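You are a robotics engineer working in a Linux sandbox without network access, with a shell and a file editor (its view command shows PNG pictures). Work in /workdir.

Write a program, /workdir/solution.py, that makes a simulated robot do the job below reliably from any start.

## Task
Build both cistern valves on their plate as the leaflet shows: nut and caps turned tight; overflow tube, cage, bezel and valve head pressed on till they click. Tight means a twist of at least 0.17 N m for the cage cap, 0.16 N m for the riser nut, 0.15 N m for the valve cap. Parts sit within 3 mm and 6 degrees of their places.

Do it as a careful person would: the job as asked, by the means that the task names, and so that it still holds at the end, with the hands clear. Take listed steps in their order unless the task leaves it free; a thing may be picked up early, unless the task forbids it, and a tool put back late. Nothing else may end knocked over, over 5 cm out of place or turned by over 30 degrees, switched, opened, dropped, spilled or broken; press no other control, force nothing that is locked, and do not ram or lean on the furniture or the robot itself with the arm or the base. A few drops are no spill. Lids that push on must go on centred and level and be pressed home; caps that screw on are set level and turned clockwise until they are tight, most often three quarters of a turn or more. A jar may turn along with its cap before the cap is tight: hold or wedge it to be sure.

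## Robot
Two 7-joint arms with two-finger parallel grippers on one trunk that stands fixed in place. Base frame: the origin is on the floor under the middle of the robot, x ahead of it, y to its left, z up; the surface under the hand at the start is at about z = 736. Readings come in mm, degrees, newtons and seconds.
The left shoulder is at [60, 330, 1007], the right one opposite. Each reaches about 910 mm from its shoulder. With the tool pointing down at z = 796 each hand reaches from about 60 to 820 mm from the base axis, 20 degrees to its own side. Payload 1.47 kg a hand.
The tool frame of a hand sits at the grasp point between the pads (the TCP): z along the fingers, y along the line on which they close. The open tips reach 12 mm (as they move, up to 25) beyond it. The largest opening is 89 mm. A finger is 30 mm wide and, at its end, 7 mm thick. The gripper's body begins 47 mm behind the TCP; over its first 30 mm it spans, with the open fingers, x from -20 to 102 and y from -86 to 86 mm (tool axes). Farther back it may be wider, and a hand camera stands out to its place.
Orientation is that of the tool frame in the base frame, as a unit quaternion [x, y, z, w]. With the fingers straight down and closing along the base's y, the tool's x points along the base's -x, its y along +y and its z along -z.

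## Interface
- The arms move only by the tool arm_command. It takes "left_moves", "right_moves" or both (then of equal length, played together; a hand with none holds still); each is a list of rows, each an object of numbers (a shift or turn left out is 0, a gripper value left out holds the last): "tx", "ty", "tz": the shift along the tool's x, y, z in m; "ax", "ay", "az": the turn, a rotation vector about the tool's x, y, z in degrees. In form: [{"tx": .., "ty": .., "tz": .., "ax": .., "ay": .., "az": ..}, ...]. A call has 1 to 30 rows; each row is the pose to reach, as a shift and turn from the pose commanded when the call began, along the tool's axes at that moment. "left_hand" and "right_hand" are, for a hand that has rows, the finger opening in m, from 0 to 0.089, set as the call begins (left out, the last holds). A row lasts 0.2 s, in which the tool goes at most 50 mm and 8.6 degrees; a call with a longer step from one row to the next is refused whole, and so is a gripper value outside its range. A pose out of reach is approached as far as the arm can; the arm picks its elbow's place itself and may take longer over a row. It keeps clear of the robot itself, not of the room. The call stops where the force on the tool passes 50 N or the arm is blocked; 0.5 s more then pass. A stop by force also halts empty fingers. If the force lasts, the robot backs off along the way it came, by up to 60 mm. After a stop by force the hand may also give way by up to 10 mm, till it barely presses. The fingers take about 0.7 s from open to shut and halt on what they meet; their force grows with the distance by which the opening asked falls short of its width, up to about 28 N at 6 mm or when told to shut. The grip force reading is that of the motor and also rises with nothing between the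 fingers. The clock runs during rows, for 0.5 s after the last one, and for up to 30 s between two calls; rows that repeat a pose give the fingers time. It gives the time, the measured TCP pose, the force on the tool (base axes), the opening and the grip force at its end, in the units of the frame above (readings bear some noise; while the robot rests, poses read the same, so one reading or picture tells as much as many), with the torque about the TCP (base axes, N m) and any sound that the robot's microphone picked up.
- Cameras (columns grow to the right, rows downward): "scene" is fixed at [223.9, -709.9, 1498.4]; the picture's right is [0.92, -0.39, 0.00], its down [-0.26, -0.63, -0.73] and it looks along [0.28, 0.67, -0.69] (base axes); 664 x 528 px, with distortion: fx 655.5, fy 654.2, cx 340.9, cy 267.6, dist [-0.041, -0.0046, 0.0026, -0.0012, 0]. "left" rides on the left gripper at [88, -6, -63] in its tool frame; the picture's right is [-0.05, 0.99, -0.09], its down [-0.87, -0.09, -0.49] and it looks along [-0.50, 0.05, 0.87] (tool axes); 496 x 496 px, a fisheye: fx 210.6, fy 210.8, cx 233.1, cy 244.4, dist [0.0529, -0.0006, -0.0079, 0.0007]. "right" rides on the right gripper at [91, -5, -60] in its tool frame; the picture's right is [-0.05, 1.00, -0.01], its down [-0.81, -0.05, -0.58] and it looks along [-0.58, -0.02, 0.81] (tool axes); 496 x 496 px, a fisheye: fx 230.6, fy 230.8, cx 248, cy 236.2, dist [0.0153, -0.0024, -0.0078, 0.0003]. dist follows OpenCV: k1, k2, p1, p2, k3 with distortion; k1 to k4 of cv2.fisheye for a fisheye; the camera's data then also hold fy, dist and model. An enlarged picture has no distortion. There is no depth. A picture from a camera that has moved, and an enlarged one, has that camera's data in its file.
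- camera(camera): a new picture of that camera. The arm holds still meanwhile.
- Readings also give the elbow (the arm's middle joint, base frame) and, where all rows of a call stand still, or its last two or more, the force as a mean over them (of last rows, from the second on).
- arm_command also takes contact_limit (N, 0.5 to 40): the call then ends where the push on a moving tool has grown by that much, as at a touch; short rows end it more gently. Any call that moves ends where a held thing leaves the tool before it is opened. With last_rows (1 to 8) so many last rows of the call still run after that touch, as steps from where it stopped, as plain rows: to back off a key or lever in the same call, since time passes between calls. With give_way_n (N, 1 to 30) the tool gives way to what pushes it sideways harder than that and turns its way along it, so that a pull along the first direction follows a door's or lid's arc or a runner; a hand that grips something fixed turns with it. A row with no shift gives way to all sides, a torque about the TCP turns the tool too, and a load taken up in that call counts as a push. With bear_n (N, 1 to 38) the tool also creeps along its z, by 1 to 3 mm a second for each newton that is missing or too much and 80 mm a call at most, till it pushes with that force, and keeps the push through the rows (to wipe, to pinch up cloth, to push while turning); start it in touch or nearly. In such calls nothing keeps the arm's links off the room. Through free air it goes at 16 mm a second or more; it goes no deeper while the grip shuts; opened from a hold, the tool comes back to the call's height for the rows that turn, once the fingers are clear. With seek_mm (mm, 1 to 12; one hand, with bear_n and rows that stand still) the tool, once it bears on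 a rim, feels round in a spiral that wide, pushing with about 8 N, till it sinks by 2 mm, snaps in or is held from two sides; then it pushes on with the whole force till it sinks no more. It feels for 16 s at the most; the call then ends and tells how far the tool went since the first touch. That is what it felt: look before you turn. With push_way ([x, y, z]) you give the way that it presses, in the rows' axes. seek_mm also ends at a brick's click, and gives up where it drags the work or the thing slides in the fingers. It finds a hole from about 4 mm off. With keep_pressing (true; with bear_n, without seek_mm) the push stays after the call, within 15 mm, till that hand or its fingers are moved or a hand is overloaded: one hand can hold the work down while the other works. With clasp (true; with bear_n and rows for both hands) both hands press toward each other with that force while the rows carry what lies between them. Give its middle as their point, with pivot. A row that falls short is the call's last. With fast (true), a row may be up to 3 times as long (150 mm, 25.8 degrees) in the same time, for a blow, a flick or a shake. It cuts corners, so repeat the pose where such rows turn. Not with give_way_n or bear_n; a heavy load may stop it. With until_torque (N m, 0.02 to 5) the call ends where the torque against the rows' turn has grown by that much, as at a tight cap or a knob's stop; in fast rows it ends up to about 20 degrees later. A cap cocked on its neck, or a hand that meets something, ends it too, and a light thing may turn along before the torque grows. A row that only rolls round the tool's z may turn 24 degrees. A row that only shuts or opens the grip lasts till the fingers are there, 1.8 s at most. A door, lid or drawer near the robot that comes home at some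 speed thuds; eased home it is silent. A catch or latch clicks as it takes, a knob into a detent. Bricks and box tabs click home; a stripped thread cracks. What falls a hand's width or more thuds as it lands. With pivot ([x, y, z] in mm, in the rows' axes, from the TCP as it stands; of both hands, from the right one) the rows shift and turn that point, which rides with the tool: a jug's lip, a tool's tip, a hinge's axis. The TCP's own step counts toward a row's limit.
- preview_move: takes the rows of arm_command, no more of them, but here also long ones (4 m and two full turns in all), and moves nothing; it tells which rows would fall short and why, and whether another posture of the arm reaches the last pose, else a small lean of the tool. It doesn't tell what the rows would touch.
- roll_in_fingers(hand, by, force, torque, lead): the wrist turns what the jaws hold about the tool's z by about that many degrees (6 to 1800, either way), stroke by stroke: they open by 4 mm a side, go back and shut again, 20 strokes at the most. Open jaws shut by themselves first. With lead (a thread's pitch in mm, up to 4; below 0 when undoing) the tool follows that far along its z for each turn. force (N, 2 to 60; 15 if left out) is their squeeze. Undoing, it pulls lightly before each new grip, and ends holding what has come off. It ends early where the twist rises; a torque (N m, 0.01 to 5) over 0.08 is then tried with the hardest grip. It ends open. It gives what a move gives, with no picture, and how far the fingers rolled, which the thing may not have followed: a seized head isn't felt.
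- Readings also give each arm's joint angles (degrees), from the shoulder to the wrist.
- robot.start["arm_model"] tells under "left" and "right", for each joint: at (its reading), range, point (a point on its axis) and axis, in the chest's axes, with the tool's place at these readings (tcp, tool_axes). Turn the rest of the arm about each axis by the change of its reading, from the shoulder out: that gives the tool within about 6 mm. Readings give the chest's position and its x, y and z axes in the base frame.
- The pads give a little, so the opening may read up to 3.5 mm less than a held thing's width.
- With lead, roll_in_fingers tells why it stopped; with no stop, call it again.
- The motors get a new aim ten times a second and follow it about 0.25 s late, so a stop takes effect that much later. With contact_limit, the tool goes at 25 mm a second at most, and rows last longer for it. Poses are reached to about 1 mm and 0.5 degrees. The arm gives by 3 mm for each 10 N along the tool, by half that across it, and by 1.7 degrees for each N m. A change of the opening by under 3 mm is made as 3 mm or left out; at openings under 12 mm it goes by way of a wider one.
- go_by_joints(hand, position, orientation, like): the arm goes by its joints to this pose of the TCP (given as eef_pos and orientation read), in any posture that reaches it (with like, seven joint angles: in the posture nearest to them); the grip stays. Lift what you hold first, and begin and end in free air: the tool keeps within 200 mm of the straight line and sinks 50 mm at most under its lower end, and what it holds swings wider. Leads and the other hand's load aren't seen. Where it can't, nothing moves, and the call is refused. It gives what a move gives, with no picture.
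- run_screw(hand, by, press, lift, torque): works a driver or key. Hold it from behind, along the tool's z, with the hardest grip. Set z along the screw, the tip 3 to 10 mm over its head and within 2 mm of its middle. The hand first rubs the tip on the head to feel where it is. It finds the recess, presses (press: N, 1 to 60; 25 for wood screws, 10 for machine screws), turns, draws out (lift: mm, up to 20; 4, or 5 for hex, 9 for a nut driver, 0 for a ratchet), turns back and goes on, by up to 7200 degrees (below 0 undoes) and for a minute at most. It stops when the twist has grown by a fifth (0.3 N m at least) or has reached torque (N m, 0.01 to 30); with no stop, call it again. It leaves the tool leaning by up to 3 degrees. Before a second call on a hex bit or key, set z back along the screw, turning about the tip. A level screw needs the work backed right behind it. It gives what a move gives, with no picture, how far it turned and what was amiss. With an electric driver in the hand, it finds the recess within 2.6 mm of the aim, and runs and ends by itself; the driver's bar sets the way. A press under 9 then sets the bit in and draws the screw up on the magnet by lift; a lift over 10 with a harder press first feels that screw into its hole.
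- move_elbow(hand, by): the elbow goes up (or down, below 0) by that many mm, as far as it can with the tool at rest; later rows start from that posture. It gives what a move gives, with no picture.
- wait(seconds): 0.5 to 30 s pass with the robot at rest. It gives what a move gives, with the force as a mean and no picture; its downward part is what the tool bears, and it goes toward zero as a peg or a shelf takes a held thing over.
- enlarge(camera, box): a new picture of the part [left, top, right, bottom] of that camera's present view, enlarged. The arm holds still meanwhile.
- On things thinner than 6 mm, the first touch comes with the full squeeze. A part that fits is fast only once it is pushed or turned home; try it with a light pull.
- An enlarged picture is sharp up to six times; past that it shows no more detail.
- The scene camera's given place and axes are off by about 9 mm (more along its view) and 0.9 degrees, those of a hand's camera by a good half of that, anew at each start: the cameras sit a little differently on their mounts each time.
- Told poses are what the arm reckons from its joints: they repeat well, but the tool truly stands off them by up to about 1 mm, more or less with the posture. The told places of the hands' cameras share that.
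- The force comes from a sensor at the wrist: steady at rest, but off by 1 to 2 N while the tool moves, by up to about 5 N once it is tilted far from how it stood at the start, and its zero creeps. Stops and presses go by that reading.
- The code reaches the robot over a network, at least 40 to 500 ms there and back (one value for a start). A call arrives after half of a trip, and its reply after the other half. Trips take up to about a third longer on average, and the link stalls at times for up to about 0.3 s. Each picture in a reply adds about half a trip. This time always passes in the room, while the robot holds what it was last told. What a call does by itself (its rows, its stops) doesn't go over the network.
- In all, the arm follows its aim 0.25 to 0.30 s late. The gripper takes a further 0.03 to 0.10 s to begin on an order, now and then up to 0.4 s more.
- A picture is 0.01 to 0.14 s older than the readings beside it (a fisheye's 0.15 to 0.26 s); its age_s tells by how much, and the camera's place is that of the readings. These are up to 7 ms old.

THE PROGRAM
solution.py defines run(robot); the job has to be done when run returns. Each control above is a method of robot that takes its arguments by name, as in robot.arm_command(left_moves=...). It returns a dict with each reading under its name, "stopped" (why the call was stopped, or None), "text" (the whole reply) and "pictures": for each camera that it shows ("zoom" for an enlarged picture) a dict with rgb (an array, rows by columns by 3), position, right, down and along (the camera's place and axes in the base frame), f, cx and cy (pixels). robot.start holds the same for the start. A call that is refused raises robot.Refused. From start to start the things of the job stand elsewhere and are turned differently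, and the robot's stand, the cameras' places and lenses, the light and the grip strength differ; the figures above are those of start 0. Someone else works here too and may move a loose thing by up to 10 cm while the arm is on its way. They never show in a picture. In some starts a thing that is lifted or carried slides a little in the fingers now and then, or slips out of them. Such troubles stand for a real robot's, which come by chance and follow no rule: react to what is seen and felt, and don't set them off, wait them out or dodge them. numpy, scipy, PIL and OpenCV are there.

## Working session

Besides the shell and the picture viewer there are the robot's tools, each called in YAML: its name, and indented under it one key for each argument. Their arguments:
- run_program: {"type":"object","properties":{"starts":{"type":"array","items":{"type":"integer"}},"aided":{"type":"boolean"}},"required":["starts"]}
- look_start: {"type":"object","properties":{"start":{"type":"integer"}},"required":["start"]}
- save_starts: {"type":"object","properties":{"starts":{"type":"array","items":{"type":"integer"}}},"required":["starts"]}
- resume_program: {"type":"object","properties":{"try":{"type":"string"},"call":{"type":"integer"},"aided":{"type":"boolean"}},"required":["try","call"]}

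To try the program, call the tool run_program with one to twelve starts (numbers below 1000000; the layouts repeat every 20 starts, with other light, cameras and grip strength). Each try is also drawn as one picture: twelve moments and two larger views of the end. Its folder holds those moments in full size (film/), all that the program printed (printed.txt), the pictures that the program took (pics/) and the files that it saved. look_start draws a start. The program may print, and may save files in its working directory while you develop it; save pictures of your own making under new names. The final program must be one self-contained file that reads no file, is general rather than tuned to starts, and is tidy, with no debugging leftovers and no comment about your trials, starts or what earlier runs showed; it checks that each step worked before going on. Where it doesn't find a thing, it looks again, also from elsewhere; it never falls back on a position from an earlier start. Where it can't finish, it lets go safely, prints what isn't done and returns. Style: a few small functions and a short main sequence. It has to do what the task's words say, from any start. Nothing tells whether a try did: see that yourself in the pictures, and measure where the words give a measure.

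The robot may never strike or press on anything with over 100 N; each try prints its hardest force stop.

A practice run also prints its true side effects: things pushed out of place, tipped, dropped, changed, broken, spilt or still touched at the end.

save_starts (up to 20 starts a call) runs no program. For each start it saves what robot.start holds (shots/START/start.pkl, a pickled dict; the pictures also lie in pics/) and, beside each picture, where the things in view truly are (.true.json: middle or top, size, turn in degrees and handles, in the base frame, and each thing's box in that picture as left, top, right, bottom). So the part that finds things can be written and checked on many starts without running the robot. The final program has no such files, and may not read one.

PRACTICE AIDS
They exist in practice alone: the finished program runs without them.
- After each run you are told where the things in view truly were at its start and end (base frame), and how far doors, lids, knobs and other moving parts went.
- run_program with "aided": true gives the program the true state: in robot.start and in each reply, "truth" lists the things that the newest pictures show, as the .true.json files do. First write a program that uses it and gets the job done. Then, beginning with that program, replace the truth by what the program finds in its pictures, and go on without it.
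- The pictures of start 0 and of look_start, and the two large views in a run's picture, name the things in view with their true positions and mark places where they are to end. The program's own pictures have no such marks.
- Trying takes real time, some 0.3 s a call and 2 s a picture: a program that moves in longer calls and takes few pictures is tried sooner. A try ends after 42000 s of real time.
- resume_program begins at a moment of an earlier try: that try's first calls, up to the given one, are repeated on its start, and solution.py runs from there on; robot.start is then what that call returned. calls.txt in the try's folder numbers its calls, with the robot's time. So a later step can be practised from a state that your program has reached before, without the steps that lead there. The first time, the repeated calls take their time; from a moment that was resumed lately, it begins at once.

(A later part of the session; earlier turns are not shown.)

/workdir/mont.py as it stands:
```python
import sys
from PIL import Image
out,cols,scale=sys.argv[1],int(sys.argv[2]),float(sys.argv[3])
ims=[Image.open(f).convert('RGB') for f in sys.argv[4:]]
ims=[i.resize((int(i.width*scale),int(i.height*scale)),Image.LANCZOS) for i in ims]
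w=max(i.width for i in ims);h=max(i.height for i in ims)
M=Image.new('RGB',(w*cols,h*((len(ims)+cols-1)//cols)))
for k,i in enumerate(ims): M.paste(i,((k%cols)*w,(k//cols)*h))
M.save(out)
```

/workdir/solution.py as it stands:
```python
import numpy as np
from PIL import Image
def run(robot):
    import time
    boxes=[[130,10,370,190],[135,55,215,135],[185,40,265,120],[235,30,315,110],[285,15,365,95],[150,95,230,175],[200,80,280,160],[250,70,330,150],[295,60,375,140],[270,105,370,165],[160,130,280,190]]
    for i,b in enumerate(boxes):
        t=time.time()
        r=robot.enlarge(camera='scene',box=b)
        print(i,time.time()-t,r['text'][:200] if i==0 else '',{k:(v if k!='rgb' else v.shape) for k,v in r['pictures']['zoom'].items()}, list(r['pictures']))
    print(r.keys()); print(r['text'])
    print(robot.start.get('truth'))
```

View /tmp/a.png

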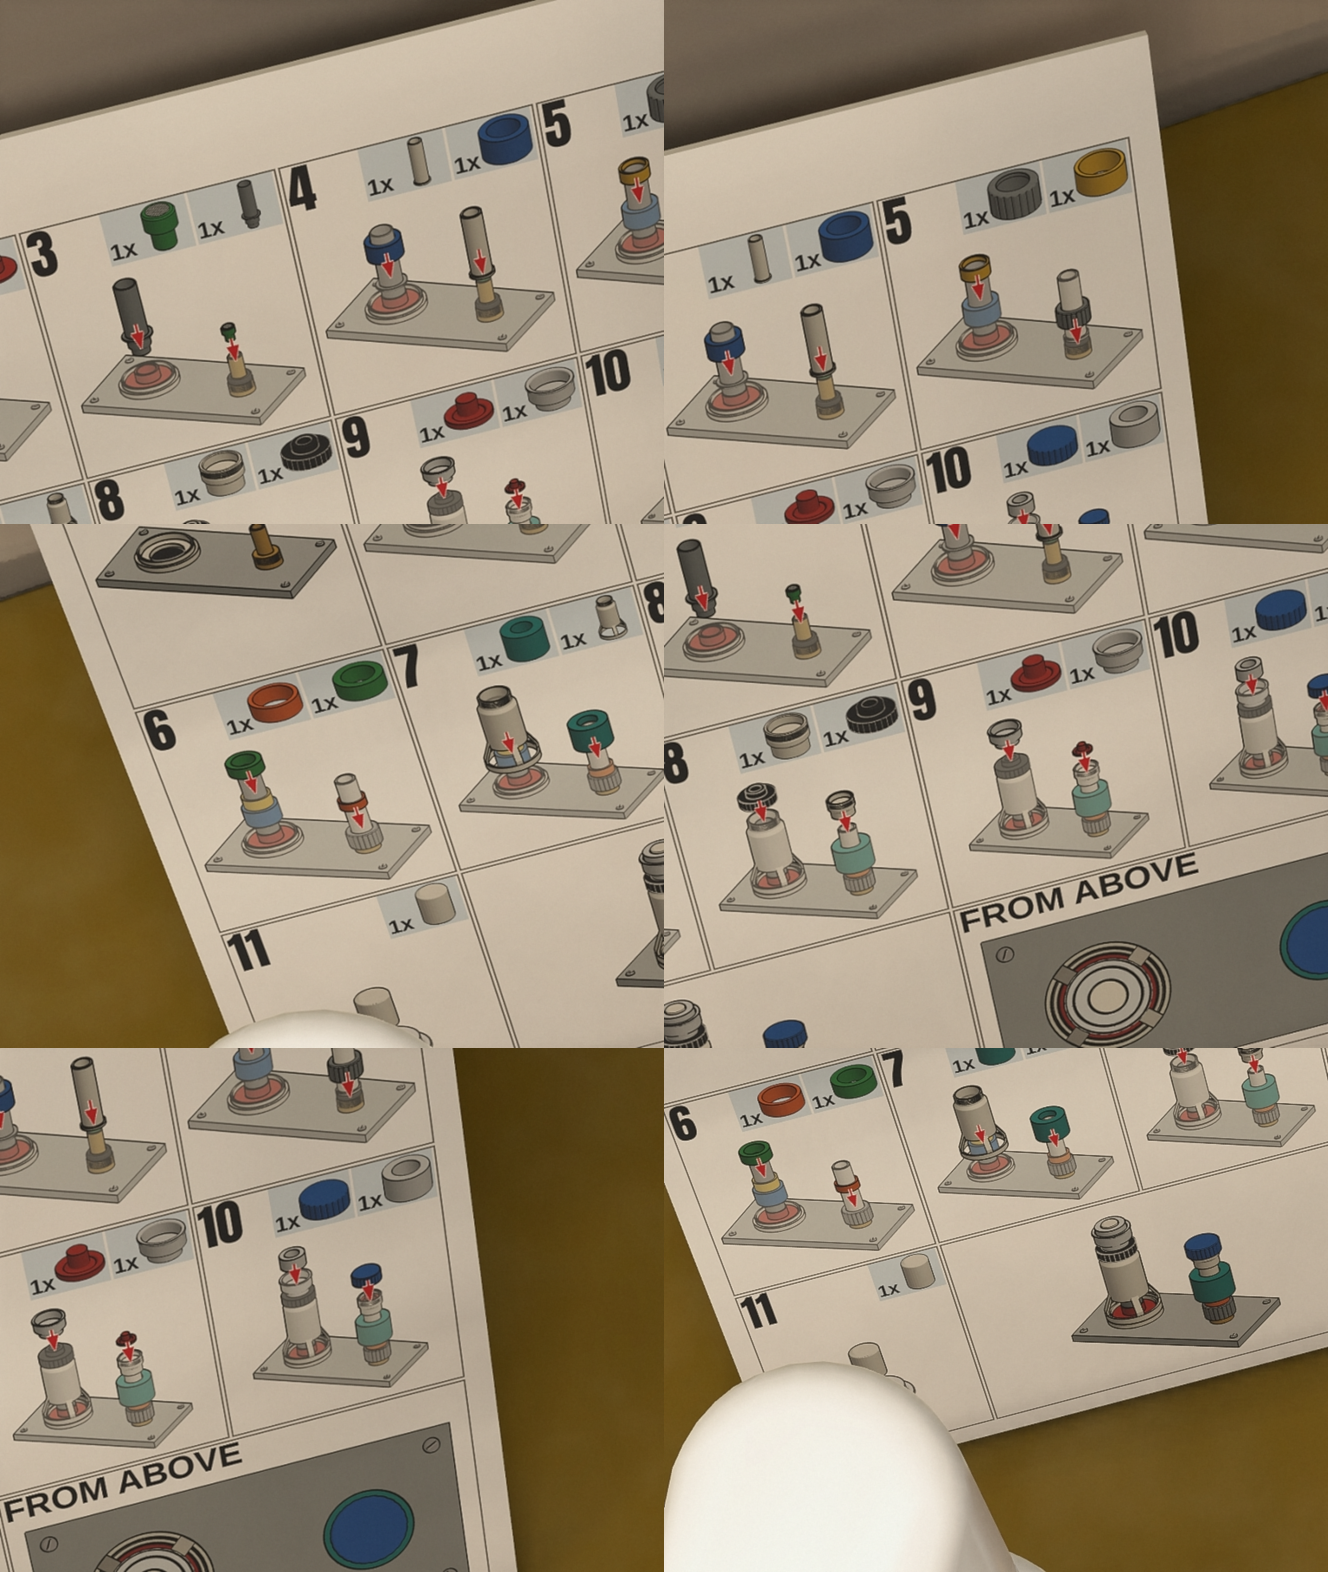

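```bash
cd /workdir; cat > truth.py <<'EOF'
import json
def truth(s):
    d={}
    for c in ['scene','left','right']:
        for t in json.load(open(f'/workdir/shots/{s}/pics/000_{c}.true.json'))['things']:
            d[t['name']]=t
    return d
EOF
python3 -c "
from truth import *
import numpy as np,pickle
P=[]
for s in range(20):
    d=truth(s)
    st=pickle.load(open(f'shots/{s}/start.pkl','rb'))
    print(s,'z',d['outlet seal']['foot_top_z'][0],'tube',d['overflow tube']['size'][2],'cage',d['valve cage']['size'],[(n[:8],t['tilt'],t['yaw'],t['centre'][:2]) for n,t in d.items() if t['tilt']!=0 or n=='valve cage'],st['left_eef_pos'],st['right_eef_pos'])
    P+=[t['centre'] for t in d.values()]
P=np.array(P);print(P.min(0),P.max(0))
import cv2
im=np.full((700,1400,3),255,np.uint8)
for p in P: cv2.circle(im,(int(700-p[1]),int(900-p[0])),4,(0,0,0),-1)
for x in range(200,901,100): cv2.line(im,(0,900-x),(1400,900-x),(200,200,200)); cv2.putText(im,str(x),(0,900-x),0,0.5,(0,0,255))
for y in range(-700,701,100): cv2.line(im,(700-y,0),(700-y,700),(200,200,200)); cv2.putText(im,str(y),(700-y,20),0,0.5,(0,0,255))
cv2.imwrite('/tmp/a.png',im[::1,::1])
for s in range(20):
    st=pickle.load(open(f'shots/{s}/start.pkl','rb'))
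    p=st['pictures']
    print(s,[(c,p[c]['rgb'].shape[:2],p[c]['f'],p[c].get('model')) for c in p], p['scene']['position'])
"
```

```text
0 z 736.0 tube 100.0 cage [88.0, 88.0, 113.0] [('overflow', 94, -25.0, [595.0, 94.0]), ('valve ca', 102, 26.0, [611.0, 493.0])] [471.9, 250.7, 999.1] [443.3, -133.2, 1036.6]
1 z 731.0 tube 104.0 cage [91.0, 91.0, 117.0] [('overflow', 94, 176.0, [332.0, 98.0]), ('valve ca', 102, -137.0, [777.0, 219.0])] [368.7, 134.0, 1087.7] [480.2, -216.3, 1001.2]
2 z 740.0 tube 112.0 cage [99.0, 99.0, 127.0] [('overflow', 94, 176.0, [396.0, 75.0]), ('valve ca', 97, -99.0, [466.0, 343.0])] [398.0, 236.4, 1069.0] [456.3, -78.0, 1019.8]
3 z 730.0 tube 110.0 cage [96.0, 96.0, 124.0] [('overflow', 94, 169.0, [542.0, 134.0]), ('valve ca', 102, 168.0, [516.0, 468.0])] [377.8, 267.6, 1067.5] [436.3, -154.0, 1067.1]
4 z 746.0 tube 103.0 cage [90.0, 90.0, 116.0] [('overflow', 94, 156.0, [367.0, 139.0]), ('valve ca', 102, -88.0, [459.0, 361.0])] [457.2, 275.3, 1030.4] [377.4, -104.2, 1099.5]
5 z 743.0 tube 112.0 cage [98.0, 98.0, 126.0] [('overflow', 94, -21.0, [644.0, -188.0]), ('valve ca', 102, 96.0, [611.0, 259.0])] [397.2, 237.6, 1060.4] [369.8, -131.1, 1110.0]
6 z 743.0 tube 111.0 cage [98.0, 98.0, 126.0] [('overflow', 94, -160.0, [357.0, 254.0]), ('valve ca', 102, -24.0, [842.0, 349.0])] [386.7, 254.3, 1111.1] [374.8, -114.0, 1095.2]
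7 z 730.0 tube 113.0 cage [99.0, 99.0, 127.0] [('overflow', 94, 118.0, [719.0, 49.0]), ('valve ca', 102, -64.0, [756.0, 207.0]), ('button b', 2, 86.0, [433.0, 7.0])] [388.2, 252.0, 1082.4] [380.2, -93.6, 1096.4]
8 z 739.0 tube 111.0 cage [98.0, 98.0, 125.0] [('overflow', 94, -143.0, [687.0, 66.0]), ('valve ca', 102, -28.0, [741.0, 411.0])] [405.4, 223.2, 1080.4] [375.4, -110.6, 1108.9]
9 z 745.0 tube 104.0 cage [92.0, 92.0, 118.0] [('overflow', 94, 147.0, [517.0, 385.0]), ('valve ca', 102, 99.0, [615.0, 542.0])] [449.1, 289.4, 1113.6] [456.7, -75.2, 1009.3]
10 z 734.0 tube 102.0 cage [89.0, 89.0, 115.0] [('overflow', 94, 138.0, [376.0, 282.0]), ('valve ca', 102, 41.0, [709.0, 197.0])] [366.7, 135.9, 1105.0] [493.8, -354.4, 1044.4]
11 z 734.0 tube 106.0 cage [93.0, 93.0, 120.0] [('overflow', 94, 131.0, [505.0, 31.0]), ('valve ca', 102, -78.0, [889.0, 180.0])] [439.1, 148.4, 1064.6] [425.7, -181.5, 1029.4]
12 z 740.0 tube 103.0 cage [91.0, 91.0, 117.0] [('overflow', 94, 127.0, [295.0, 492.0]), ('valve ca', 0, -89.0, [605.0, 340.0])] [393.3, 451.3, 1053.9] [462.3, 9.9, 1043.3]
13 z 741.0 tube 103.0 cage [90.0, 90.0, 116.0] [('overflow', 94, 14.0, [672.0, 97.0]), ('valve ca', 102, 47.0, [715.0, 470.0])] [439.4, 145.9, 1064.4] [424.2, -185.3, 1021.5]
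14 z 748.0 tube 103.0 cage [90.0, 90.0, 116.0] [('overflow', 94, 180.0, [442.0, 260.0]), ('valve ca', 102, 24.0, [512.0, 429.0])] [389.1, 46.4, 1060.3] [417.6, -341.6, 1048.1]
15 z 747.0 tube 106.0 cage [93.0, 93.0, 120.0] [('overflow', 94, -120.0, [441.0, 459.0]), ('valve ca', 102, -27.0, [849.0, 507.0])] [551.9, 295.5, 1021.2] [449.6, -109.5, 1030.4]
16 z 737.0 tube 113.0 cage [99.0, 99.0, 127.0] [('overflow', 94, -34.0, [855.0, 237.0]), ('valve ca', 102, 88.0, [710.0, 194.0])] [426.8, 178.9, 1028.5] [559.3, -349.2, 1018.8]
17 z 750.0 tube 113.0 cage [99.0, 99.0, 127.0] [('overflow', 94, 115.0, [629.0, 321.0]), ('valve ca', 102, -152.0, [509.0, 373.0])] [340.0, 193.1, 1125.3] [434.4, -157.5, 1035.2]
18 z 736.0 tube 111.0 cage [98.0, 98.0, 126.0] [('overflow', 94, -171.0, [439.0, 69.0]), ('valve ca', 102, 76.0, [506.0, 315.0])] [417.6, 199.6, 1050.7] [364.3, -143.0, 1080.9]
19 z 748.0 tube 100.0 cage [88.0, 88.0, 113.0] [('overflow', 84, 103.0, [474.0, 229.0]), ('valve ca', 102, -157.0, [291.0, 533.0])] [459.8, 57.4, 989.6] [505.4, -353.6, 1010.5]
[ 246. -565.  734.] [889. 596. 799.]
0 [('scene', (528, 664), 655.5, 'radial'), ('right', (496, 496), 230.6, 'fisheye'), ('left', (496, 496), 210.6, 'fisheye')] [ 223.9 -709.9 1498.4]
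1 [('scene', (528, 664), 582.5, 'radial'), ('right', (496, 496), 246.2, 'fisheye'), ('left', (496, 496), 208.4, 'fisheye')] [ 279.1  691.5 1502. ]
2 [('scene', (528, 664), 688.6, 'radial'), ('right', (496, 496), 223.1, 'fisheye'), ('left', (496, 496), 217.9, 'fisheye')] [ -43.7 1192.2 1611.3]
3 [('scene', (528, 664), 613.2, 'radial'), ('right', (496, 496), 224.2, 'fisheye'), ('left', (496, 496), 207.2, 'fisheye')] [  80.4  240.2 1797. ]
4 [('scene', (528, 664), 662.6, 'radial'), ('right', (496, 496), 217.0, 'fisheye'), ('left', (496, 496), 208.5, 'fisheye')] [  83.   279.  2225.1]
5 [('scene', (528, 664), 541.7, 'radial'), ('right', (496, 496), 210.7, 'fisheye'), ('left', (496, 496), 215.4, 'fisheye')] [  96.1 -819.  1411.2]
6 [('scene', (528, 664), 703.4, 'radial'), ('right', (496, 496), 215.2, 'fisheye'), ('left', (496, 496), 229.2, 'fisheye')] [-3.0000e-01  1.0730e+03  1.5673e+03]
7 [('scene', (528, 664), 525.5, 'radial'), ('right', (496, 496), 217.7, 'fisheye'), ('left', (496, 496), 230.8, 'fisheye')] [ 225.2 -132.8 1950.1]
8 [('scene', (528, 664), 654.4, 'radial'), ('right', (496, 496), 229.4, 'fisheye'), ('left', (496, 496), 212.7, 'fisheye')] [ 165.8 -686.5 1885.4]
9 [('scene', (528, 664), 682.7, 'radial'), ('right', (496, 496), 217.9, 'fisheye'), ('left', (496, 496), 218.3, 'fisheye')] [  95.2  185.5 2251.5]
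10 [('scene', (528, 664), 548.5, 'radial'), ('right', (496, 496), 214.1, 'fisheye'), ('left', (496, 496), 225.2, 'fisheye')] [ 144.9  654.8 1368.3]
11 [('scene', (528, 664), 594.0, 'radial'), ('right', (496, 496), 212.9, 'fisheye'), ('left', (496, 496), 234.0, 'fisheye')] [ 320.8  656.2 1585.1]
12 [('scene', (528, 664), 665.1, 'radial'), ('right', (496, 496), 232.6, 'fisheye'), ('left', (496, 496), 232.2, 'fisheye')] [  86.5 -248.3 2190.9]
13 [('scene', (528, 664), 568.3, 'radial'), ('right', (496, 496), 240.1, 'fisheye'), ('left', (496, 496), 208.7, 'fisheye')] [ 210.4  759.3 1555.1]
14 [('scene', (528, 664), 475.4, 'radial'), ('right', (496, 496), 226.9, 'fisheye'), ('left', (496, 496), 215.9, 'fisheye')] [ 247.4  690.5 1613.8]
15 [('scene', (528, 664), 517.9, 'radial'), ('right', (496, 496), 224.8, 'fisheye'), ('left', (496, 496), 219.0, 'fisheye')] [ 414.9  301.8 1893.6]
16 [('scene', (528, 664), 511.6, 'radial'), ('right', (496, 496), 214.1, 'fisheye'), ('left', (496, 496), 224.7, 'fisheye')] [ 270.5  733.5 1383.6]
17 [('scene', (528, 664), 682.7, 'radial'), ('right', (496, 496), 210.3, 'fisheye'), ('left', (496, 496), 223.5, 'fisheye')] [ 177.9 1157.4 1540. ]
18 [('scene', (528, 664), 599.7, 'radial'), ('right', (496, 496), 233.2, 'fisheye'), ('left', (496, 496), 223.7, 'fisheye')] [ 192.4 -710.  1388.5]
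19 [('scene', (528, 664), 537.8, 'radial'), ('right', (496, 496), 229.6, 'fisheye'), ('left', (496, 496), 212.0, 'fisheye')] [  84.5  903.4 1408.3]
```

View /tmp/a.png

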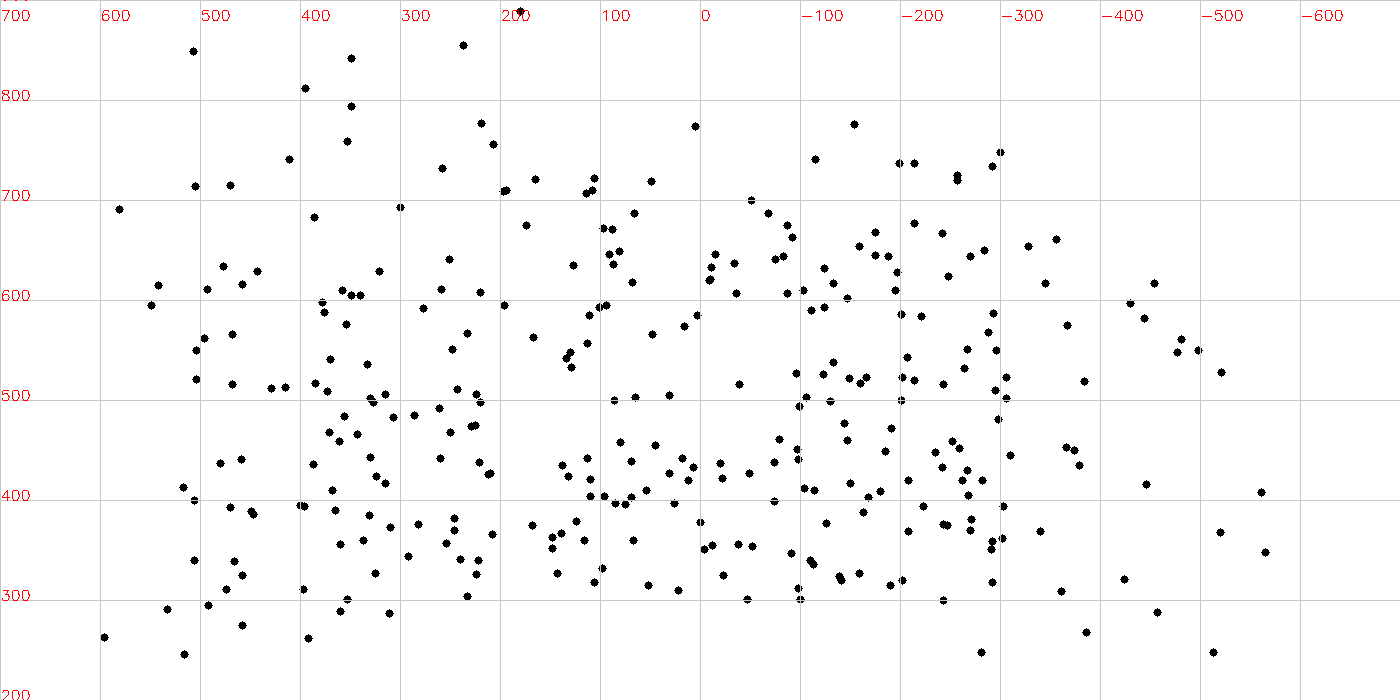

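```bash
mkdir -p /workdir/dev; cd /workdir; cat > dev/base0.py <<'EOF'
import time, pickle
import numpy as np
import cv2
from scipy.spatial.transform import Rotation as Rot

def down(yaw=0.0, tilt=0.0):
    return (Rot.from_euler('z', yaw, degrees=True) * Rot.from_euler('y', 180 + tilt, degrees=True)).as_matrix()

class Arm:
    def __init__(s, robot, name):
        s.robot, s.name = robot, name
        r = robot.start
        if name+'_eef_pos' not in r: r = robot.wait(seconds=0.5)
        s.read(r)
    def read(s, r):
        n = s.name
        s.r = r
        s.p = np.array(r[n + '_eef_pos'], float)
        s.R = Rot.from_quat(r[n + '_orientation']).as_matrix()
        s.f = np.array(r[n + '_force'], float)
        s.w = r[n + '_grip_width']
        return r
    def rows(s, p, R, step=45., turn=8.):
        d = s.R.T @ (np.array(p, float) - s.p)
        v = Rot.from_matrix(s.R.T @ R).as_rotvec(degrees=True)
        n = max(1, int(np.ceil(max(np.linalg.norm(d) / step, np.linalg.norm(v) / turn))))
        return [dict(zip(('tx', 'ty', 'tz', 'ax', 'ay', 'az'), map(float, [*(d * k / n / 1000), *(v * k / n)]))) for k in range(1, n + 1)]
    def move(s, p=None, R=None, grip=None, step=45., hold=0, **kw):
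        p = s.p if p is None else p
        R = s.R if R is None else R
        while True:
            rows = s.rows(p, R, step)
            rows += [rows[-1]] * hold
            a = {s.name + '_moves': rows[:30]}
            if grip is not None: a[s.name + '_hand'] = grip / 1000
            r = s.read(s.robot.arm_command(**a, **kw))
            if len(rows) <= 30 or r['stopped']: return r
    def raw(s, rows, grip=None, **kw):
        a = {s.name + '_moves': rows}
        if grip is not None: a[s.name + '_hand'] = grip / 1000
        return s.read(s.robot.arm_command(**a, **kw))
EOF
cat dev/base0.py - > solution.py <<'EOF'
def run(robot):
    L,R=Arm(robot,'left'),Arm(robot,'right')
    t=time.time()
    r=L.move([450,350,950],down(0))
    print(time.time()-t, r.keys(), list(r['pictures'])); print(r['text'])
    t=time.time()
    r=robot.camera(camera='left'); print(time.time()-t, r.keys(), r['text'],{k:(v if k!='rgb' else v.shape) for k,v in r['pictures']['left'].items()})
    for b in ([0,0,496,496],[100,20,380,300],[150,50,320,220],[200,100,282,182],[20,100,102,182],[200,100,240,140],[100,100,400,200]):
        t=time.time()
        try:
            r=robot.enlarge(camera='left',box=b)
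            print(b,time.time()-t,r['text'],{k:(v if k!='rgb' else v.shape) for k,v in r['pictures']['zoom'].items()})
        except robot.Refused as e: print('refused',b,e)
    t=time.time()
    r=robot.preview_move(left_moves=L.rows([900,500,800],down(0),step=200)); print(time.time()-t,r)
    t=time.time()
    r=robot.go_by_joints(hand='right',position=[450,-300,950],orientation=list(Rot.from_matrix(down(90)).as_quat())); print(time.time()-t,r)
    t=time.time()
    r=robot.wait(seconds=1); print(time.time()-t,r)
    import os; print(os.getcwd(), os.cpu_count())
    print([a for a in dir(robot) if not a.startswith('_')])
EOF
```

```text
(no output)
```

run_program:
  starts: [1]
  aided: true

```text
start 1: the program ran to its end; ended at 11 s after 12 calls; force stops 0; side effects: none; picture: runs/003_start1/film.png
truly, at the start (base frame, mm): outlet seal middle [369.0, -340.0, 740.0], turned -61.0 degrees; half flush float middle [668.0, -175.0, 744.0], turned 117.0 degrees; float spacer middle [528.0, -521.0, 740.0], turned 84.0 degrees; full flush float middle [597.0, -430.0, 740.0], turned -10.0 degrees; ring button middle [438.0, 221.0, 743.0], turned 143.0 degrees; centre button middle [321.0, -424.0, 744.0], turned 123.0 degrees; cone washer middle [548.0, 130.0, 735.0], turned 42.0 degrees; grit filter middle [707.0, 114.0, 742.0], turned -158.0 degrees; riser pipe middle [472.0, -191.0, 776.0], turned 167.0 degrees; float stop middle [663.0, -92.0, 738.0], turned 174.0 degrees; fill float middle [424.0, 132.0, 751.0], turned -77.0 degrees; diaphragm middle [607.0, -87.0, 739.0], turned 87.0 degrees; overflow tube middle [332.0, 98.0, 748.0], turned 176.0 degrees; valve cage middle [777.0, 219.0, 764.0], turned -137.0 degrees; cage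 cap middle [385.0, 331.0, 743.0], turned 14.0 degrees; button bezel middle [399.0, -74.0, 745.0], turned 24.0 degrees
truly, at the end (base frame, mm): outlet seal middle [369.0, -340.0, 740.0], turned -61.0 degrees; half flush float middle [668.0, -175.0, 744.0], turned 117.0 degrees; float spacer middle [528.0, -521.0, 740.0], turned 84.0 degrees; full flush float middle [597.0, -430.0, 740.0], turned -10.0 degrees; ring button middle [438.0, 221.0, 743.0], turned 143.0 degrees; centre button middle [321.0, -424.0, 744.0], turned 123.0 degrees; cone washer middle [548.0, 130.0, 735.0], turned 42.0 degrees; grit filter middle [707.0, 114.0, 742.0], turned -158.0 degrees; riser pipe middle [472.0, -191.0, 776.0], turned 167.0 degrees; float stop middle [663.0, -92.0, 738.0], turned 174.0 degrees; fill float middle [424.0, 132.0, 751.0], turned -77.0 degrees; diaphragm middle [607.0, -87.0, 739.0], turned 87.0 degrees; overflow tube middle [332.0, 98.0, 748.0], turned 176.0 degrees; valve cage middle [777.0, 219.0, 764.0], turned -137.0 degrees; cage cap middle [385.0, 331.0, 743.0], turned 14.0 degrees; button bezel middle [399.0, -74.0, 745.0], turned 24.0 degrees
8, 83.9], 'right_elbow': [39.0, -272.1, 1297.9], 'chest position': [-0.1, -0.3, 1007.0], 'chest axes': [[1.0, 0.0, 0.0], [0.0, 1.0, 0.0], [0.0, 0.0, 1.0]], 'truth': [{'name': 'outlet seal', 'centre': [369.0, -340.0, 740.0], 'size': [56.0, 56.0, 17.0], 'yaw': -61.0, 'tilt': 0, 'foot_top_z': [731.0, 748.0]}, {'name': 'half flush float', 'centre': [668.0, -175.0, 744.0], 'size': [42.0, 42.0, 25.0], 'yaw': 117.0, 'tilt': 0, 'foot_top_z': [731.0, 756.0]}, {'name': 'float spacer', 'centre': [528.0, -521.0, 740.0], 'size': [35.0, 35.0, 17.0], 'yaw': 84.0, 'tilt': 0, 'foot_top_z': [731.0, 748.0]}, {'name': 'full flush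 float', 'centre': [597.0, -430.0, 740.0], 'size': [42.0, 42.0, 17.0], 'yaw': -10.0, 'tilt': 0, 'foot_top_z': [731.0, 748.0]}, {'name': 'ring button', 'centre': [438.0, 221.0, 743.0], 'size': [39.0, 39.0, 23.0], 'yaw': 143.0, 'tilt': 0, 'foot_top_z': [731.0, 754.0]}, {'name': 'centre button', 'centre': [321.0, -424.0, 744.0], 'size': [21.0, 21.0, 26.0], 'yaw': 123.0, 'tilt': 0, 'foot_top_z': [731.0, 757.0]}, {'name': 'cone washer', 'centre': [548.0, 130.0, 735.0], 'size': [29.0, 29.0, 8.0], 'yaw': 42.0, 'tilt': 0, 'foot_top_z': [731.0, 739.0]}, {'name': 'grit filter', 'centre': [707.0, 114.0, 742.0], 'size': [16.0, 16.0, 21.0], 'yaw': -158.0, 'tilt': 0, 'foot_top_z': [731.0, 752.0]}, {'name': 'riser pipe', 'centre': [472.0, -191.0, 776.0], 'size': [30.0, 30.0, 90.0], 'yaw': 167.0, 'tilt': 0, 'foot_top_z': [731.0, 821.0]}, {'name': 'float stop', 'centre': [663.0, -92.0, 738.0], 'size': [33.0, 33.0, 13.0], 'yaw': 174.0, 'tilt': 0, 'foot_top_z': [731.0, 744.0]}, {'name': 'fill float', 'centre': [424.0, 132.0, 751.0], 'size': [52.0, 52.0, 40.0], 'yaw': -77.0, 'tilt': 0, 'foot_top_z': [731.0, 771.0]}, {'name': 'diaphragm', 'centre': [607.0, -87.0, 739.0], 'size': [29.0, 29.0, 15.0], 'yaw': 87.0, 'tilt': 0, 'foot_top_z': [731.0, 746.0]}, {'name': 'overflow tube', 'centre': [332.0, 98.0, 748.0], 'size': [37.0, 37.0, 104.0], 'yaw': 176.0, 'tilt': 94, 'foot_top_z': [723.0, 772.0]}, {'name': 'valve cage', 'centre': [777.0, 219.0, 764.0], 'size': [91.0, 91.0, 117.0], 'yaw': -137.0, 'tilt': 102, 'foot_top_z': [707.0, 821.0]}, {'name': 'cage cap', 'centre': [385.0, 331.0, 743.0], 'size': [50.0, 50.0, 24.0], 'yaw': 14.0, 'tilt': 0, 'foot_top_z': [731.0, 755.0]}, {'name': 'button bezel', 'centre': [399.0, -74.0, 745.0], 'size': [47.0, 47.0, 29.0], 'yaw': 24.0, 'tilt': 0, 'foot_top_z':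 [731.0, 760.0]}], 'pictures': {}}
/workdir/runs/003_start1 2
['Refused', 'start']
```

```bash
cd /workdir; sed -e "s/'truth': \[.*\]//" runs/003_start1/printed.txt | cut -c1-900; ls runs/003_start1/pics; cat runs/003_start1/calls.txt;  cd runs/003_start1/pics; python3 /workdir/mont.py /tmp/a.png 3 1 *_left.png *zoom.png
```

```text
1.2204089164733887 dict_keys(['stopped', 'text', 'clock', 'left_eef_pos', 'left_orientation', 'left_force', 'left_moment', 'left_grip_width', 'left_grip_force', 'left_joint angles', 'left_elbow', 'right_eef_pos', 'right_orientation', 'right_force', 'right_moment', 'right_grip_width', 'right_grip_force', 'right_joint angles', 'right_elbow', "left joints allow a turn about the tool's z of", 'chest position', 'chest axes', 'truth', 'pictures']) []
clock: 2.7
left_eef_pos: [450.6, 349.2, 950.4]
left_orientation: [-0.003, 1.0, -0.001, 0.0]
left_force: [-0.3, 0.1, -0.1]
left_moment: [-0.02, -0.05, 0.01]
left_grip_width: 88.8
left_grip_force: 0.1
left_joint angles: [33.4, -16.9, -33.8, 134.2, -10.7, 60.4, -173.7]
left_elbow: [40.0, 378.0, 1299.9]
right_eef_pos: [480.2, -216.3, 1001.2]
right_orientation: [-0.001, 1.0, -0.001, 0.0]
right_force: [-0.2, -0.3, 0.0]
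right_moment: [0.05, -0.03, 0.0]
right_grip_width: 88.8
right_grip_force: 0.0
right_joint angles: [98.0, -30.6, -69.8, 118.1, -29.6, 75.5, -140.8]
right_elbow: [127.1, -455.1, 1268.8]
left joints allow a turn about the tool's z of: [0.0, -360.0]
chest position: [-0.1, -0.3, 1007.0]
chest axes: [[1.0, 0.0, 0.0], [0.0, 1.0, 0.0], [0.0, 0.0, 1.0]]
0.6762869358062744 dict_keys(['stopped', 'text', 'taken', 'truth', 'pictures']) taken {'position': array([ 362.8,  347.4, 1013.9]), 'right': array([ 0.0318,  0.9984, -0.0459]), 'down': array([ 0.8784, -0.0061,  0.4779]), 'along': array([ 0.4768, -0.0555, -0.8772]), 'f': 208.4, 'cx': 242.7, 'cy': 239.8, 'fy': 208.5, 'dist': array([ 0.065 ,  0.0013, -0.0098, -0.0006]), 'model': 'fisheye', 'age_s': 0.228, 'rgb': (496, 496, 3)}
[0, 0, 496, 496] 0.5194942951202393 0.55 times; it has an f, cx and cy of its own {'position': array([ 362.8,  347.5, 1013.9]), 'right': array([ 0.0317,  0.9984, -0.0459]), 'down': array([ 0.8784, -0.006 ,  0.4779]), 'along': array([ 0.4768, -0.0555, -0.8772]), 'f': 115.6, 'cx': 247.8, 'cy': 247.8, 'age_s': 0.219, 'rgb': (496, 496, 3)}
[100, 20, 380, 300] 0.5109236240386963 0.55 times; it has an f, cx and cy of its own {'position': array([ 362.8,  347.5, 1013.9]), 'right': array([ 0.0317,  0.9984, -0.0459]), 'down': array([ 0.8784, -0.006 ,  0.4778]), 'along': array([ 0.4768, -0.0554, -0.8773]), 'f': 115.6, 'cx': 247.8, 'cy': 247.8, 'age_s': 0.21, 'rgb': (496, 496, 3)}
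[150, 50, 320, 220] 0.5083942413330078 1.99 times; it has an f, cx and cy of its own {'position': array([ 362.8,  347.5, 1013.9]), 'right': array([ 0.0316,  0.9985, -0.0459]), 'down': array([ 0.8785, -0.006 ,  0.4777]), 'along': array([ 0.4767, -0.0554, -0.8773]), 'f': 415.5, 'cx': 272.4, 'cy': 535.4, 'age_s': 0.211, 'rgb': (496, 496, 3)}
[200, 100, 282, 182] 0.49921417236328125 4.84 times; it has an f, cx and cy of its own {'position': array([ 362.8,  347.5, 1013.9]), 'right': array([ 0.0316,  0.9985, -0.0459]), 'down': array([ 0.8785, -0.006 ,  0.4777]), 'along': array([ 0.4766, -0.0554, -0.8773]), 'f': 1009.0, 'cx': 257.8, 'cy': 781.7, 'age_s': 0.211, 'rgb': (496, 496, 3)}
[20, 100, 102, 182] 0.5298311710357666 1.31 times; it has an f, cx and cy of its own {'position': array([ 362.8,  347.5, 1013.9]), 'right': array([ 0.0316,  0.9985, -0.0459]), 'down': array([ 0.8785, -0.006 ,  0.4776]), 'along': array([ 0.4766, -0.0554, -0.8774]), 'f': 272.6, 'cx': 584.5, 'cy': 584.5, 'age_s': 0.212, 'rgb': (496, 496, 3)}
[200, 100, 240, 140] 0.4988999366760254 8.88 times; it has an f, cx and cy of its own {'position': array([ 362.8,  347.5, 1013.9]), 'right': array([ 0.0316,  0.9985, -0.0459]), 'down': array([ 0.8785, -0.006 ,  0.4776]), 'along': array([ 0.4766, -0.0554, -0.8774]), 'f': 1850.3, 'cx': 479.6, 'cy': 1436.7, 'age_s': 0.223, 'rgb': (496, 496, 3)}
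[100, 100, 400, 200] 0.5083847045898438 1.20 times; it has an f, cx and cy of its own {'position': array([ 362.8,  347.5, 1013.9]), 'right': array([ 0.0316,  0.9985, -0.0459]), 'down': array([ 0.8785, -0.006 ,  0.4776]), 'along': array([ 0.4766, -0.0554, -0.8774]), 'f': 249.1, 'cx': 230.4, 'cy': 389.8, 'age_s': 0.214, 'rgb': (496, 496, 3)}
0.28673505783081055 {'stopped': None, 'text': 'left hand would fall short: row 3 (row 3: joint 7 at its end (1 is at the shoulder); short by 152.0 mm and 0.0 degrees; no clear posture reaches the last pose from here)', 'left hand would fall short': 'row 3 (row 3: joint 7 at its end (1 is at the shoulder); short by 152.0 mm and 0.0 degrees; no clear posture reaches the last pose from here)', , 'pictures': {}}
2.5111658573150635 {'stopped': None, 'text': 'clock: 9.6\nleft_eef_pos: [450.6, 349.3, 950.4]\nleft_orientation: [-0.003, 1.0, -0.001, 0.0]\nleft_force: [0.0, 0.0, -0.4]\nleft_moment: [0.01, 0.0, 0.0]\nleft_grip_width: 88.8\nleft_grip_force: 0.0\nleft_joint angles: [33.4, -16.9, -33.9, 134.2, -10.7, 60.4, -173.7]\nleft_elbow: [40.0, 378.0, 1299.9]\nright_eef_pos: [450.1, -299.4, 950.0]\nright_orientation: [-0.707, 0.708, -0.001, -0.001]\nright_force: [-0.1, 0.3, 0.0]\nright_moment: [-0.05, -0.02, 0.0]\nright_grip_width: 88.8\nright_grip_force: 0.1\nright_joint angles: [-37.4, -18.0, 39.0, 134.1, 12.8, 60.8, 83.9]\nright_elbow: [39.0, -272.1, 1297.9]\nchest position: [-0.1, -0.3, 1007.0]\nchest axes: [[1.0, 0.0, 0.0], [0.0, 1.0, 0.0], [0.0, 0.0, 1.0]]', 'clock': 9.6, 'left_eef_pos': [450.6, 349.3, 950.4], 'left_orientation': [-0.003, 1.0, -0.001, 0.0], 'left_force': [0.0, 0.0, -0.4], 'lef
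0.8983097076416016 {'stopped': None, 'text': 'clock: 11.2\nleft_eef_pos: [450.6, 349.3, 950.3]\nleft_orientation: [-0.003, 1.0, -0.001, 0.0]\nleft_force: [0.0, 0.1, -0.4]\nleft_mean force: [-0.08, -0.01, -0.25]\nleft_moment: [-0.01, 0.0, 0.0]\nleft_grip_width: 88.8\nleft_grip_force: 0.0\nleft_joint angles: [33.4, -16.9, -33.9, 134.2, -10.7, 60.4, -173.7]\nleft_elbow: [40.0, 378.0, 1299.9]\nright_eef_pos: [450.2, -299.4, 950.3]\nright_orientation: [0.707, -0.707, 0.001, 0.001]\nright_force: [0.0, 0.0, 0.0]\nright_mean force: [0.05, 0.09, -0.05]\nright_moment: [-0.01, -0.01, 0.0]\nright_grip_width: 88.8\nright_grip_force: 0.0\nright_joint angles: [-37.4, -18.0, 39.0, 134.0, 12.8, 60.8, 83.9]\nright_elbow: [39.0, -272.1, 1297.9]\nchest position: [-0.1, -0.3, 1007.0]\nchest axes: [[1.0, 0.0, 0.0], [0.0, 1.0, 0.0], [0.0, 0.0, 1.0]]', 'clock': 11.2, 'left_eef_pos': [450.6, 349.3, 950.3], 'left
/workdir/runs/003_start1 2
['Refused', 'start']
000_left.json
000_left.png
000_right.json
000_right.png
000_scene.json
000_scene.png
002_left.json
002_left.png
003_zoom.json
003_zoom.png
004_zoom.json
004_zoom.png
005_zoom.json
005_zoom.png
006_zoom.json
006_zoom.png
007_zoom.json
007_zoom.png
008_zoom.json
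008_zoom.png
009_zoom.json
009_zoom.png
1 2.7 s arm_command
2 2.8 s camera
3 3.0 s enlarge
4 3.2 s enlarge
5 3.4 s enlarge
6 3.6 s enlarge
7 3.8 s enlarge
8 4.0 s enlarge
9 4.2 s enlarge
10 4.4 s preview_move
11 9.6 s go_by_joints
12 11.2 s wait
```

View /tmp/a.png

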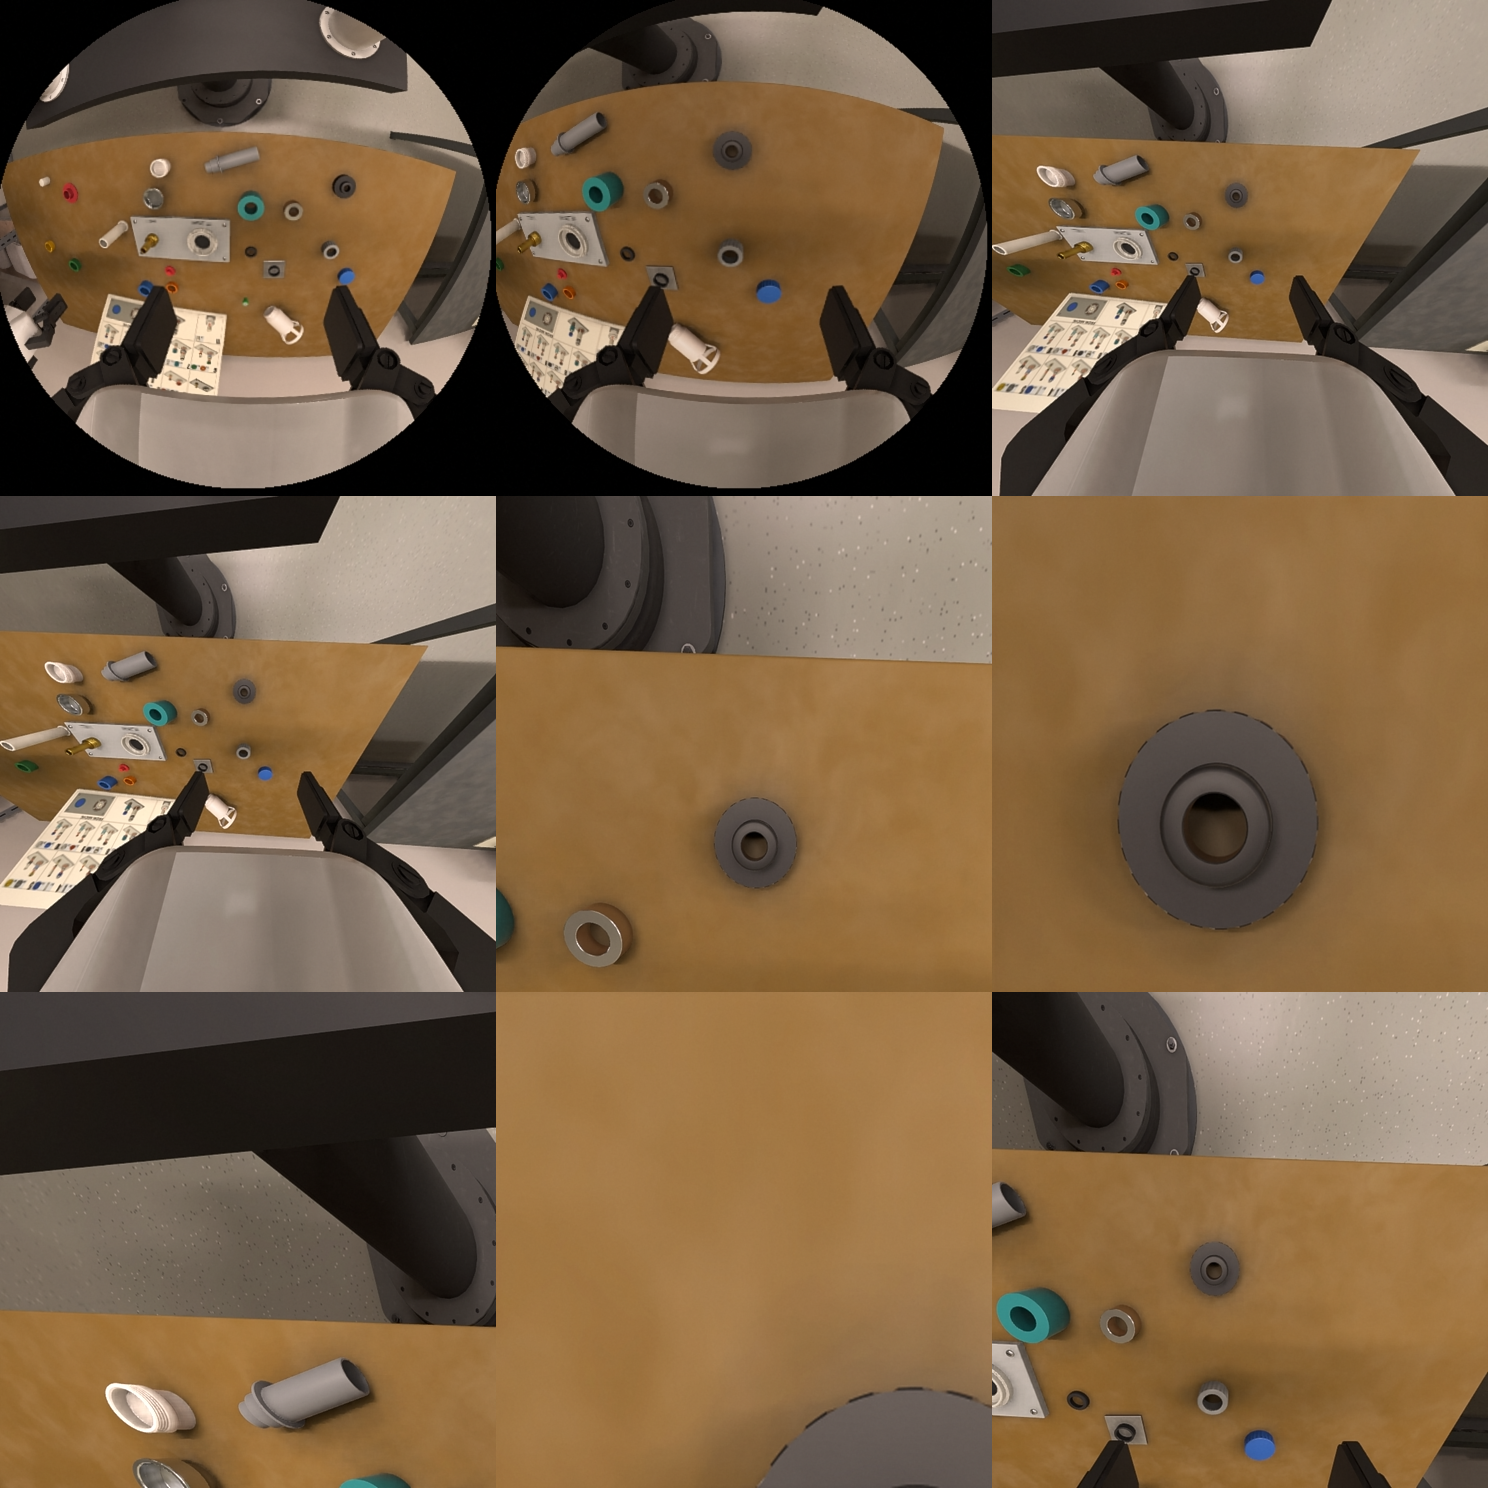

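```bash
cd /workdir; cat >> dev/base0.py <<'EOF'
    def jump(s,p,R,like=None):
        kw={} if like is None else dict(like=list(map(float,like)))
        return s.read(s.robot.go_by_joints(hand=s.name,position=[float(v) for v in p],orientation=[float(v) for v in Rot.from_matrix(R).as_quat()],**kw))
    @property
    def q(s): return s.r[s.name+'_joint angles']

def unit(v):
    v=np.array(v,float); return v/np.linalg.norm(v)
def axes(c): return np.array([c['right'],c['down'],c['along']]).T
def lens(c,X):
    X=np.atleast_2d(X); d=c.get('dist')
    if c.get('model')=='fisheye':
        r=np.hypot(X[:,0],X[:,1]); t=np.arctan2(r,X[:,2])
        k=t*(1+d[0]*t**2+d[1]*t**4+d[2]*t**6+d[3]*t**8)/np.maximum(r,1e-9)
        u=X[:,:2]*k[:,None]
    else:
        u=X[:,:2]/X[:,2:]
        if d is not None:
            r2=(u**2).sum(1,keepdims=True); u=u*(1+d[0]*r2+d[1]*r2**2)
    return u*[c['f'],c.get('fy',c['f'])]+[c['cx'],c['cy']]
def zoom_scene(robot,c,P,rad):
    X=(np.array(P)-c['position'])@axes(c); u=lens(c,X)[0]; h=rad/X[2]*c['f']
    return robot.enlarge(camera='scene',box=[int(u[0]-h*1.25),int(u[1]-h),int(u[0]+h*1.25),int(u[1]+h)])['pictures']['zoom']
class Eye:
    def __init__(s,arm):
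        s.arm=arm; c=s.c=arm.robot.camera(camera=arm.name)['pictures'][arm.name]
        s.R=arm.R.T@axes(c); s.p=arm.R.T@(c['position']-arm.p)
    def zoom(s,P,rad):
        a=s.arm
        X=s.R.T@(a.R.T@(np.array(P)-a.p)-s.p); u=lens(s.c,X)[0]; h=rad/np.linalg.norm(X)*s.c['f']
        b=np.clip([u[0]-h,u[1]-h,u[0]+h,u[1]+h],0,496)
        z=a.robot.enlarge(camera=a.name,box=[int(v) for v in b])['pictures']['zoom']
        z['tp'],z['tR'],z['arm'],z['w']=a.p,a.R,a.name,a.w
        return z
def frame(z=None,x=None,y=None):
    z=unit(z)
    if x is not None:
        y=unit(np.cross(z,x)); x=np.cross(y,z)
    else:
        x=unit(np.cross(y,z)); y=np.cross(z,x)
    return np.array([x,y,z]).T
EOF
cat dev/base0.py - > solution.py <<'EOF'
def run(robot):
    L,R=Arm(robot,'left'),Arm(robot,'right')
    c=robot.start['pictures']['scene']
    P=c['position']+unit(c['along'])*560
    v=unit(c['along'])
    out=[]
    R.move([450,-350,1000])
    z=unit(np.cross(v,[0,0,1])); z*=np.sign(z[0])
    F=frame(z=z,x=v)
    L.jump(P,F); print(L.q,L.p,P)
    for w in (89,70,50,35,20,0):
        r=L.move(P,F,grip=w,hold=4); print(w,L.w,r['left_grip_force'],L.p-P)
        zz=zoom_scene(robot,c,P-z*40,95); zz.update(tp=L.p,tR=L.R,w=L.w); out.append(zz)
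    L.move(grip=89,hold=4)
    zz=zoom_scene(robot,c,P-z*120,190); zz.update(tp=L.p,tR=L.R,w=L.w); out.append(zz)
    for F in (frame(z=z,y=v),frame(z=-v,x=-z)):
      for G in (F,F@np.diag([-1,-1,1])):
        try:
            L.jump(P,G); L.move(P,G,grip=40,hold=3); print(L.q)
            for rad,b in ((95,40),(190,120)):
                zz=zoom_scene(robot,c,P-G[:,2]*b+G[:,0]*30,rad); zz.update(tp=L.p,tR=L.R,w=L.w); out.append(zz)
            break
        except robot.Refused as e: print(e)
    pickle.dump(out,open('grip.pkl','wb'))
    L.jump([500,150,950],down(150),like=[0,0,0,90,0,90,0]); print(L.q)
    T=np.array([500,100,900.])
    for k in range(4):
        L.move(T,down(150)); print('corr',(L.p-T).round(2),Rot.from_matrix(L.R@down(150).T).as_rotvec(degrees=True).round(2),L.f,L.q)
    for d in ([.3,0,0],[.3,0,0],[.3,0,0],[-.3,0,0],[-.3,0,0],[-.3,0,0],[0,.5,0],[0,.5,0],[0,-.5,0],[0,-.5,0],[0,0,20],[0,0,20],[0,0,-20],[0,0,-20]):
        L.move(L.p+d); print(d,(L.p-T).round(2),Rot.from_matrix(L.R@down(150).T).as_rotvec(degrees=True).round(2),L.f,L.r['clock'],L.q)
EOF
```

```text
(no output)
```

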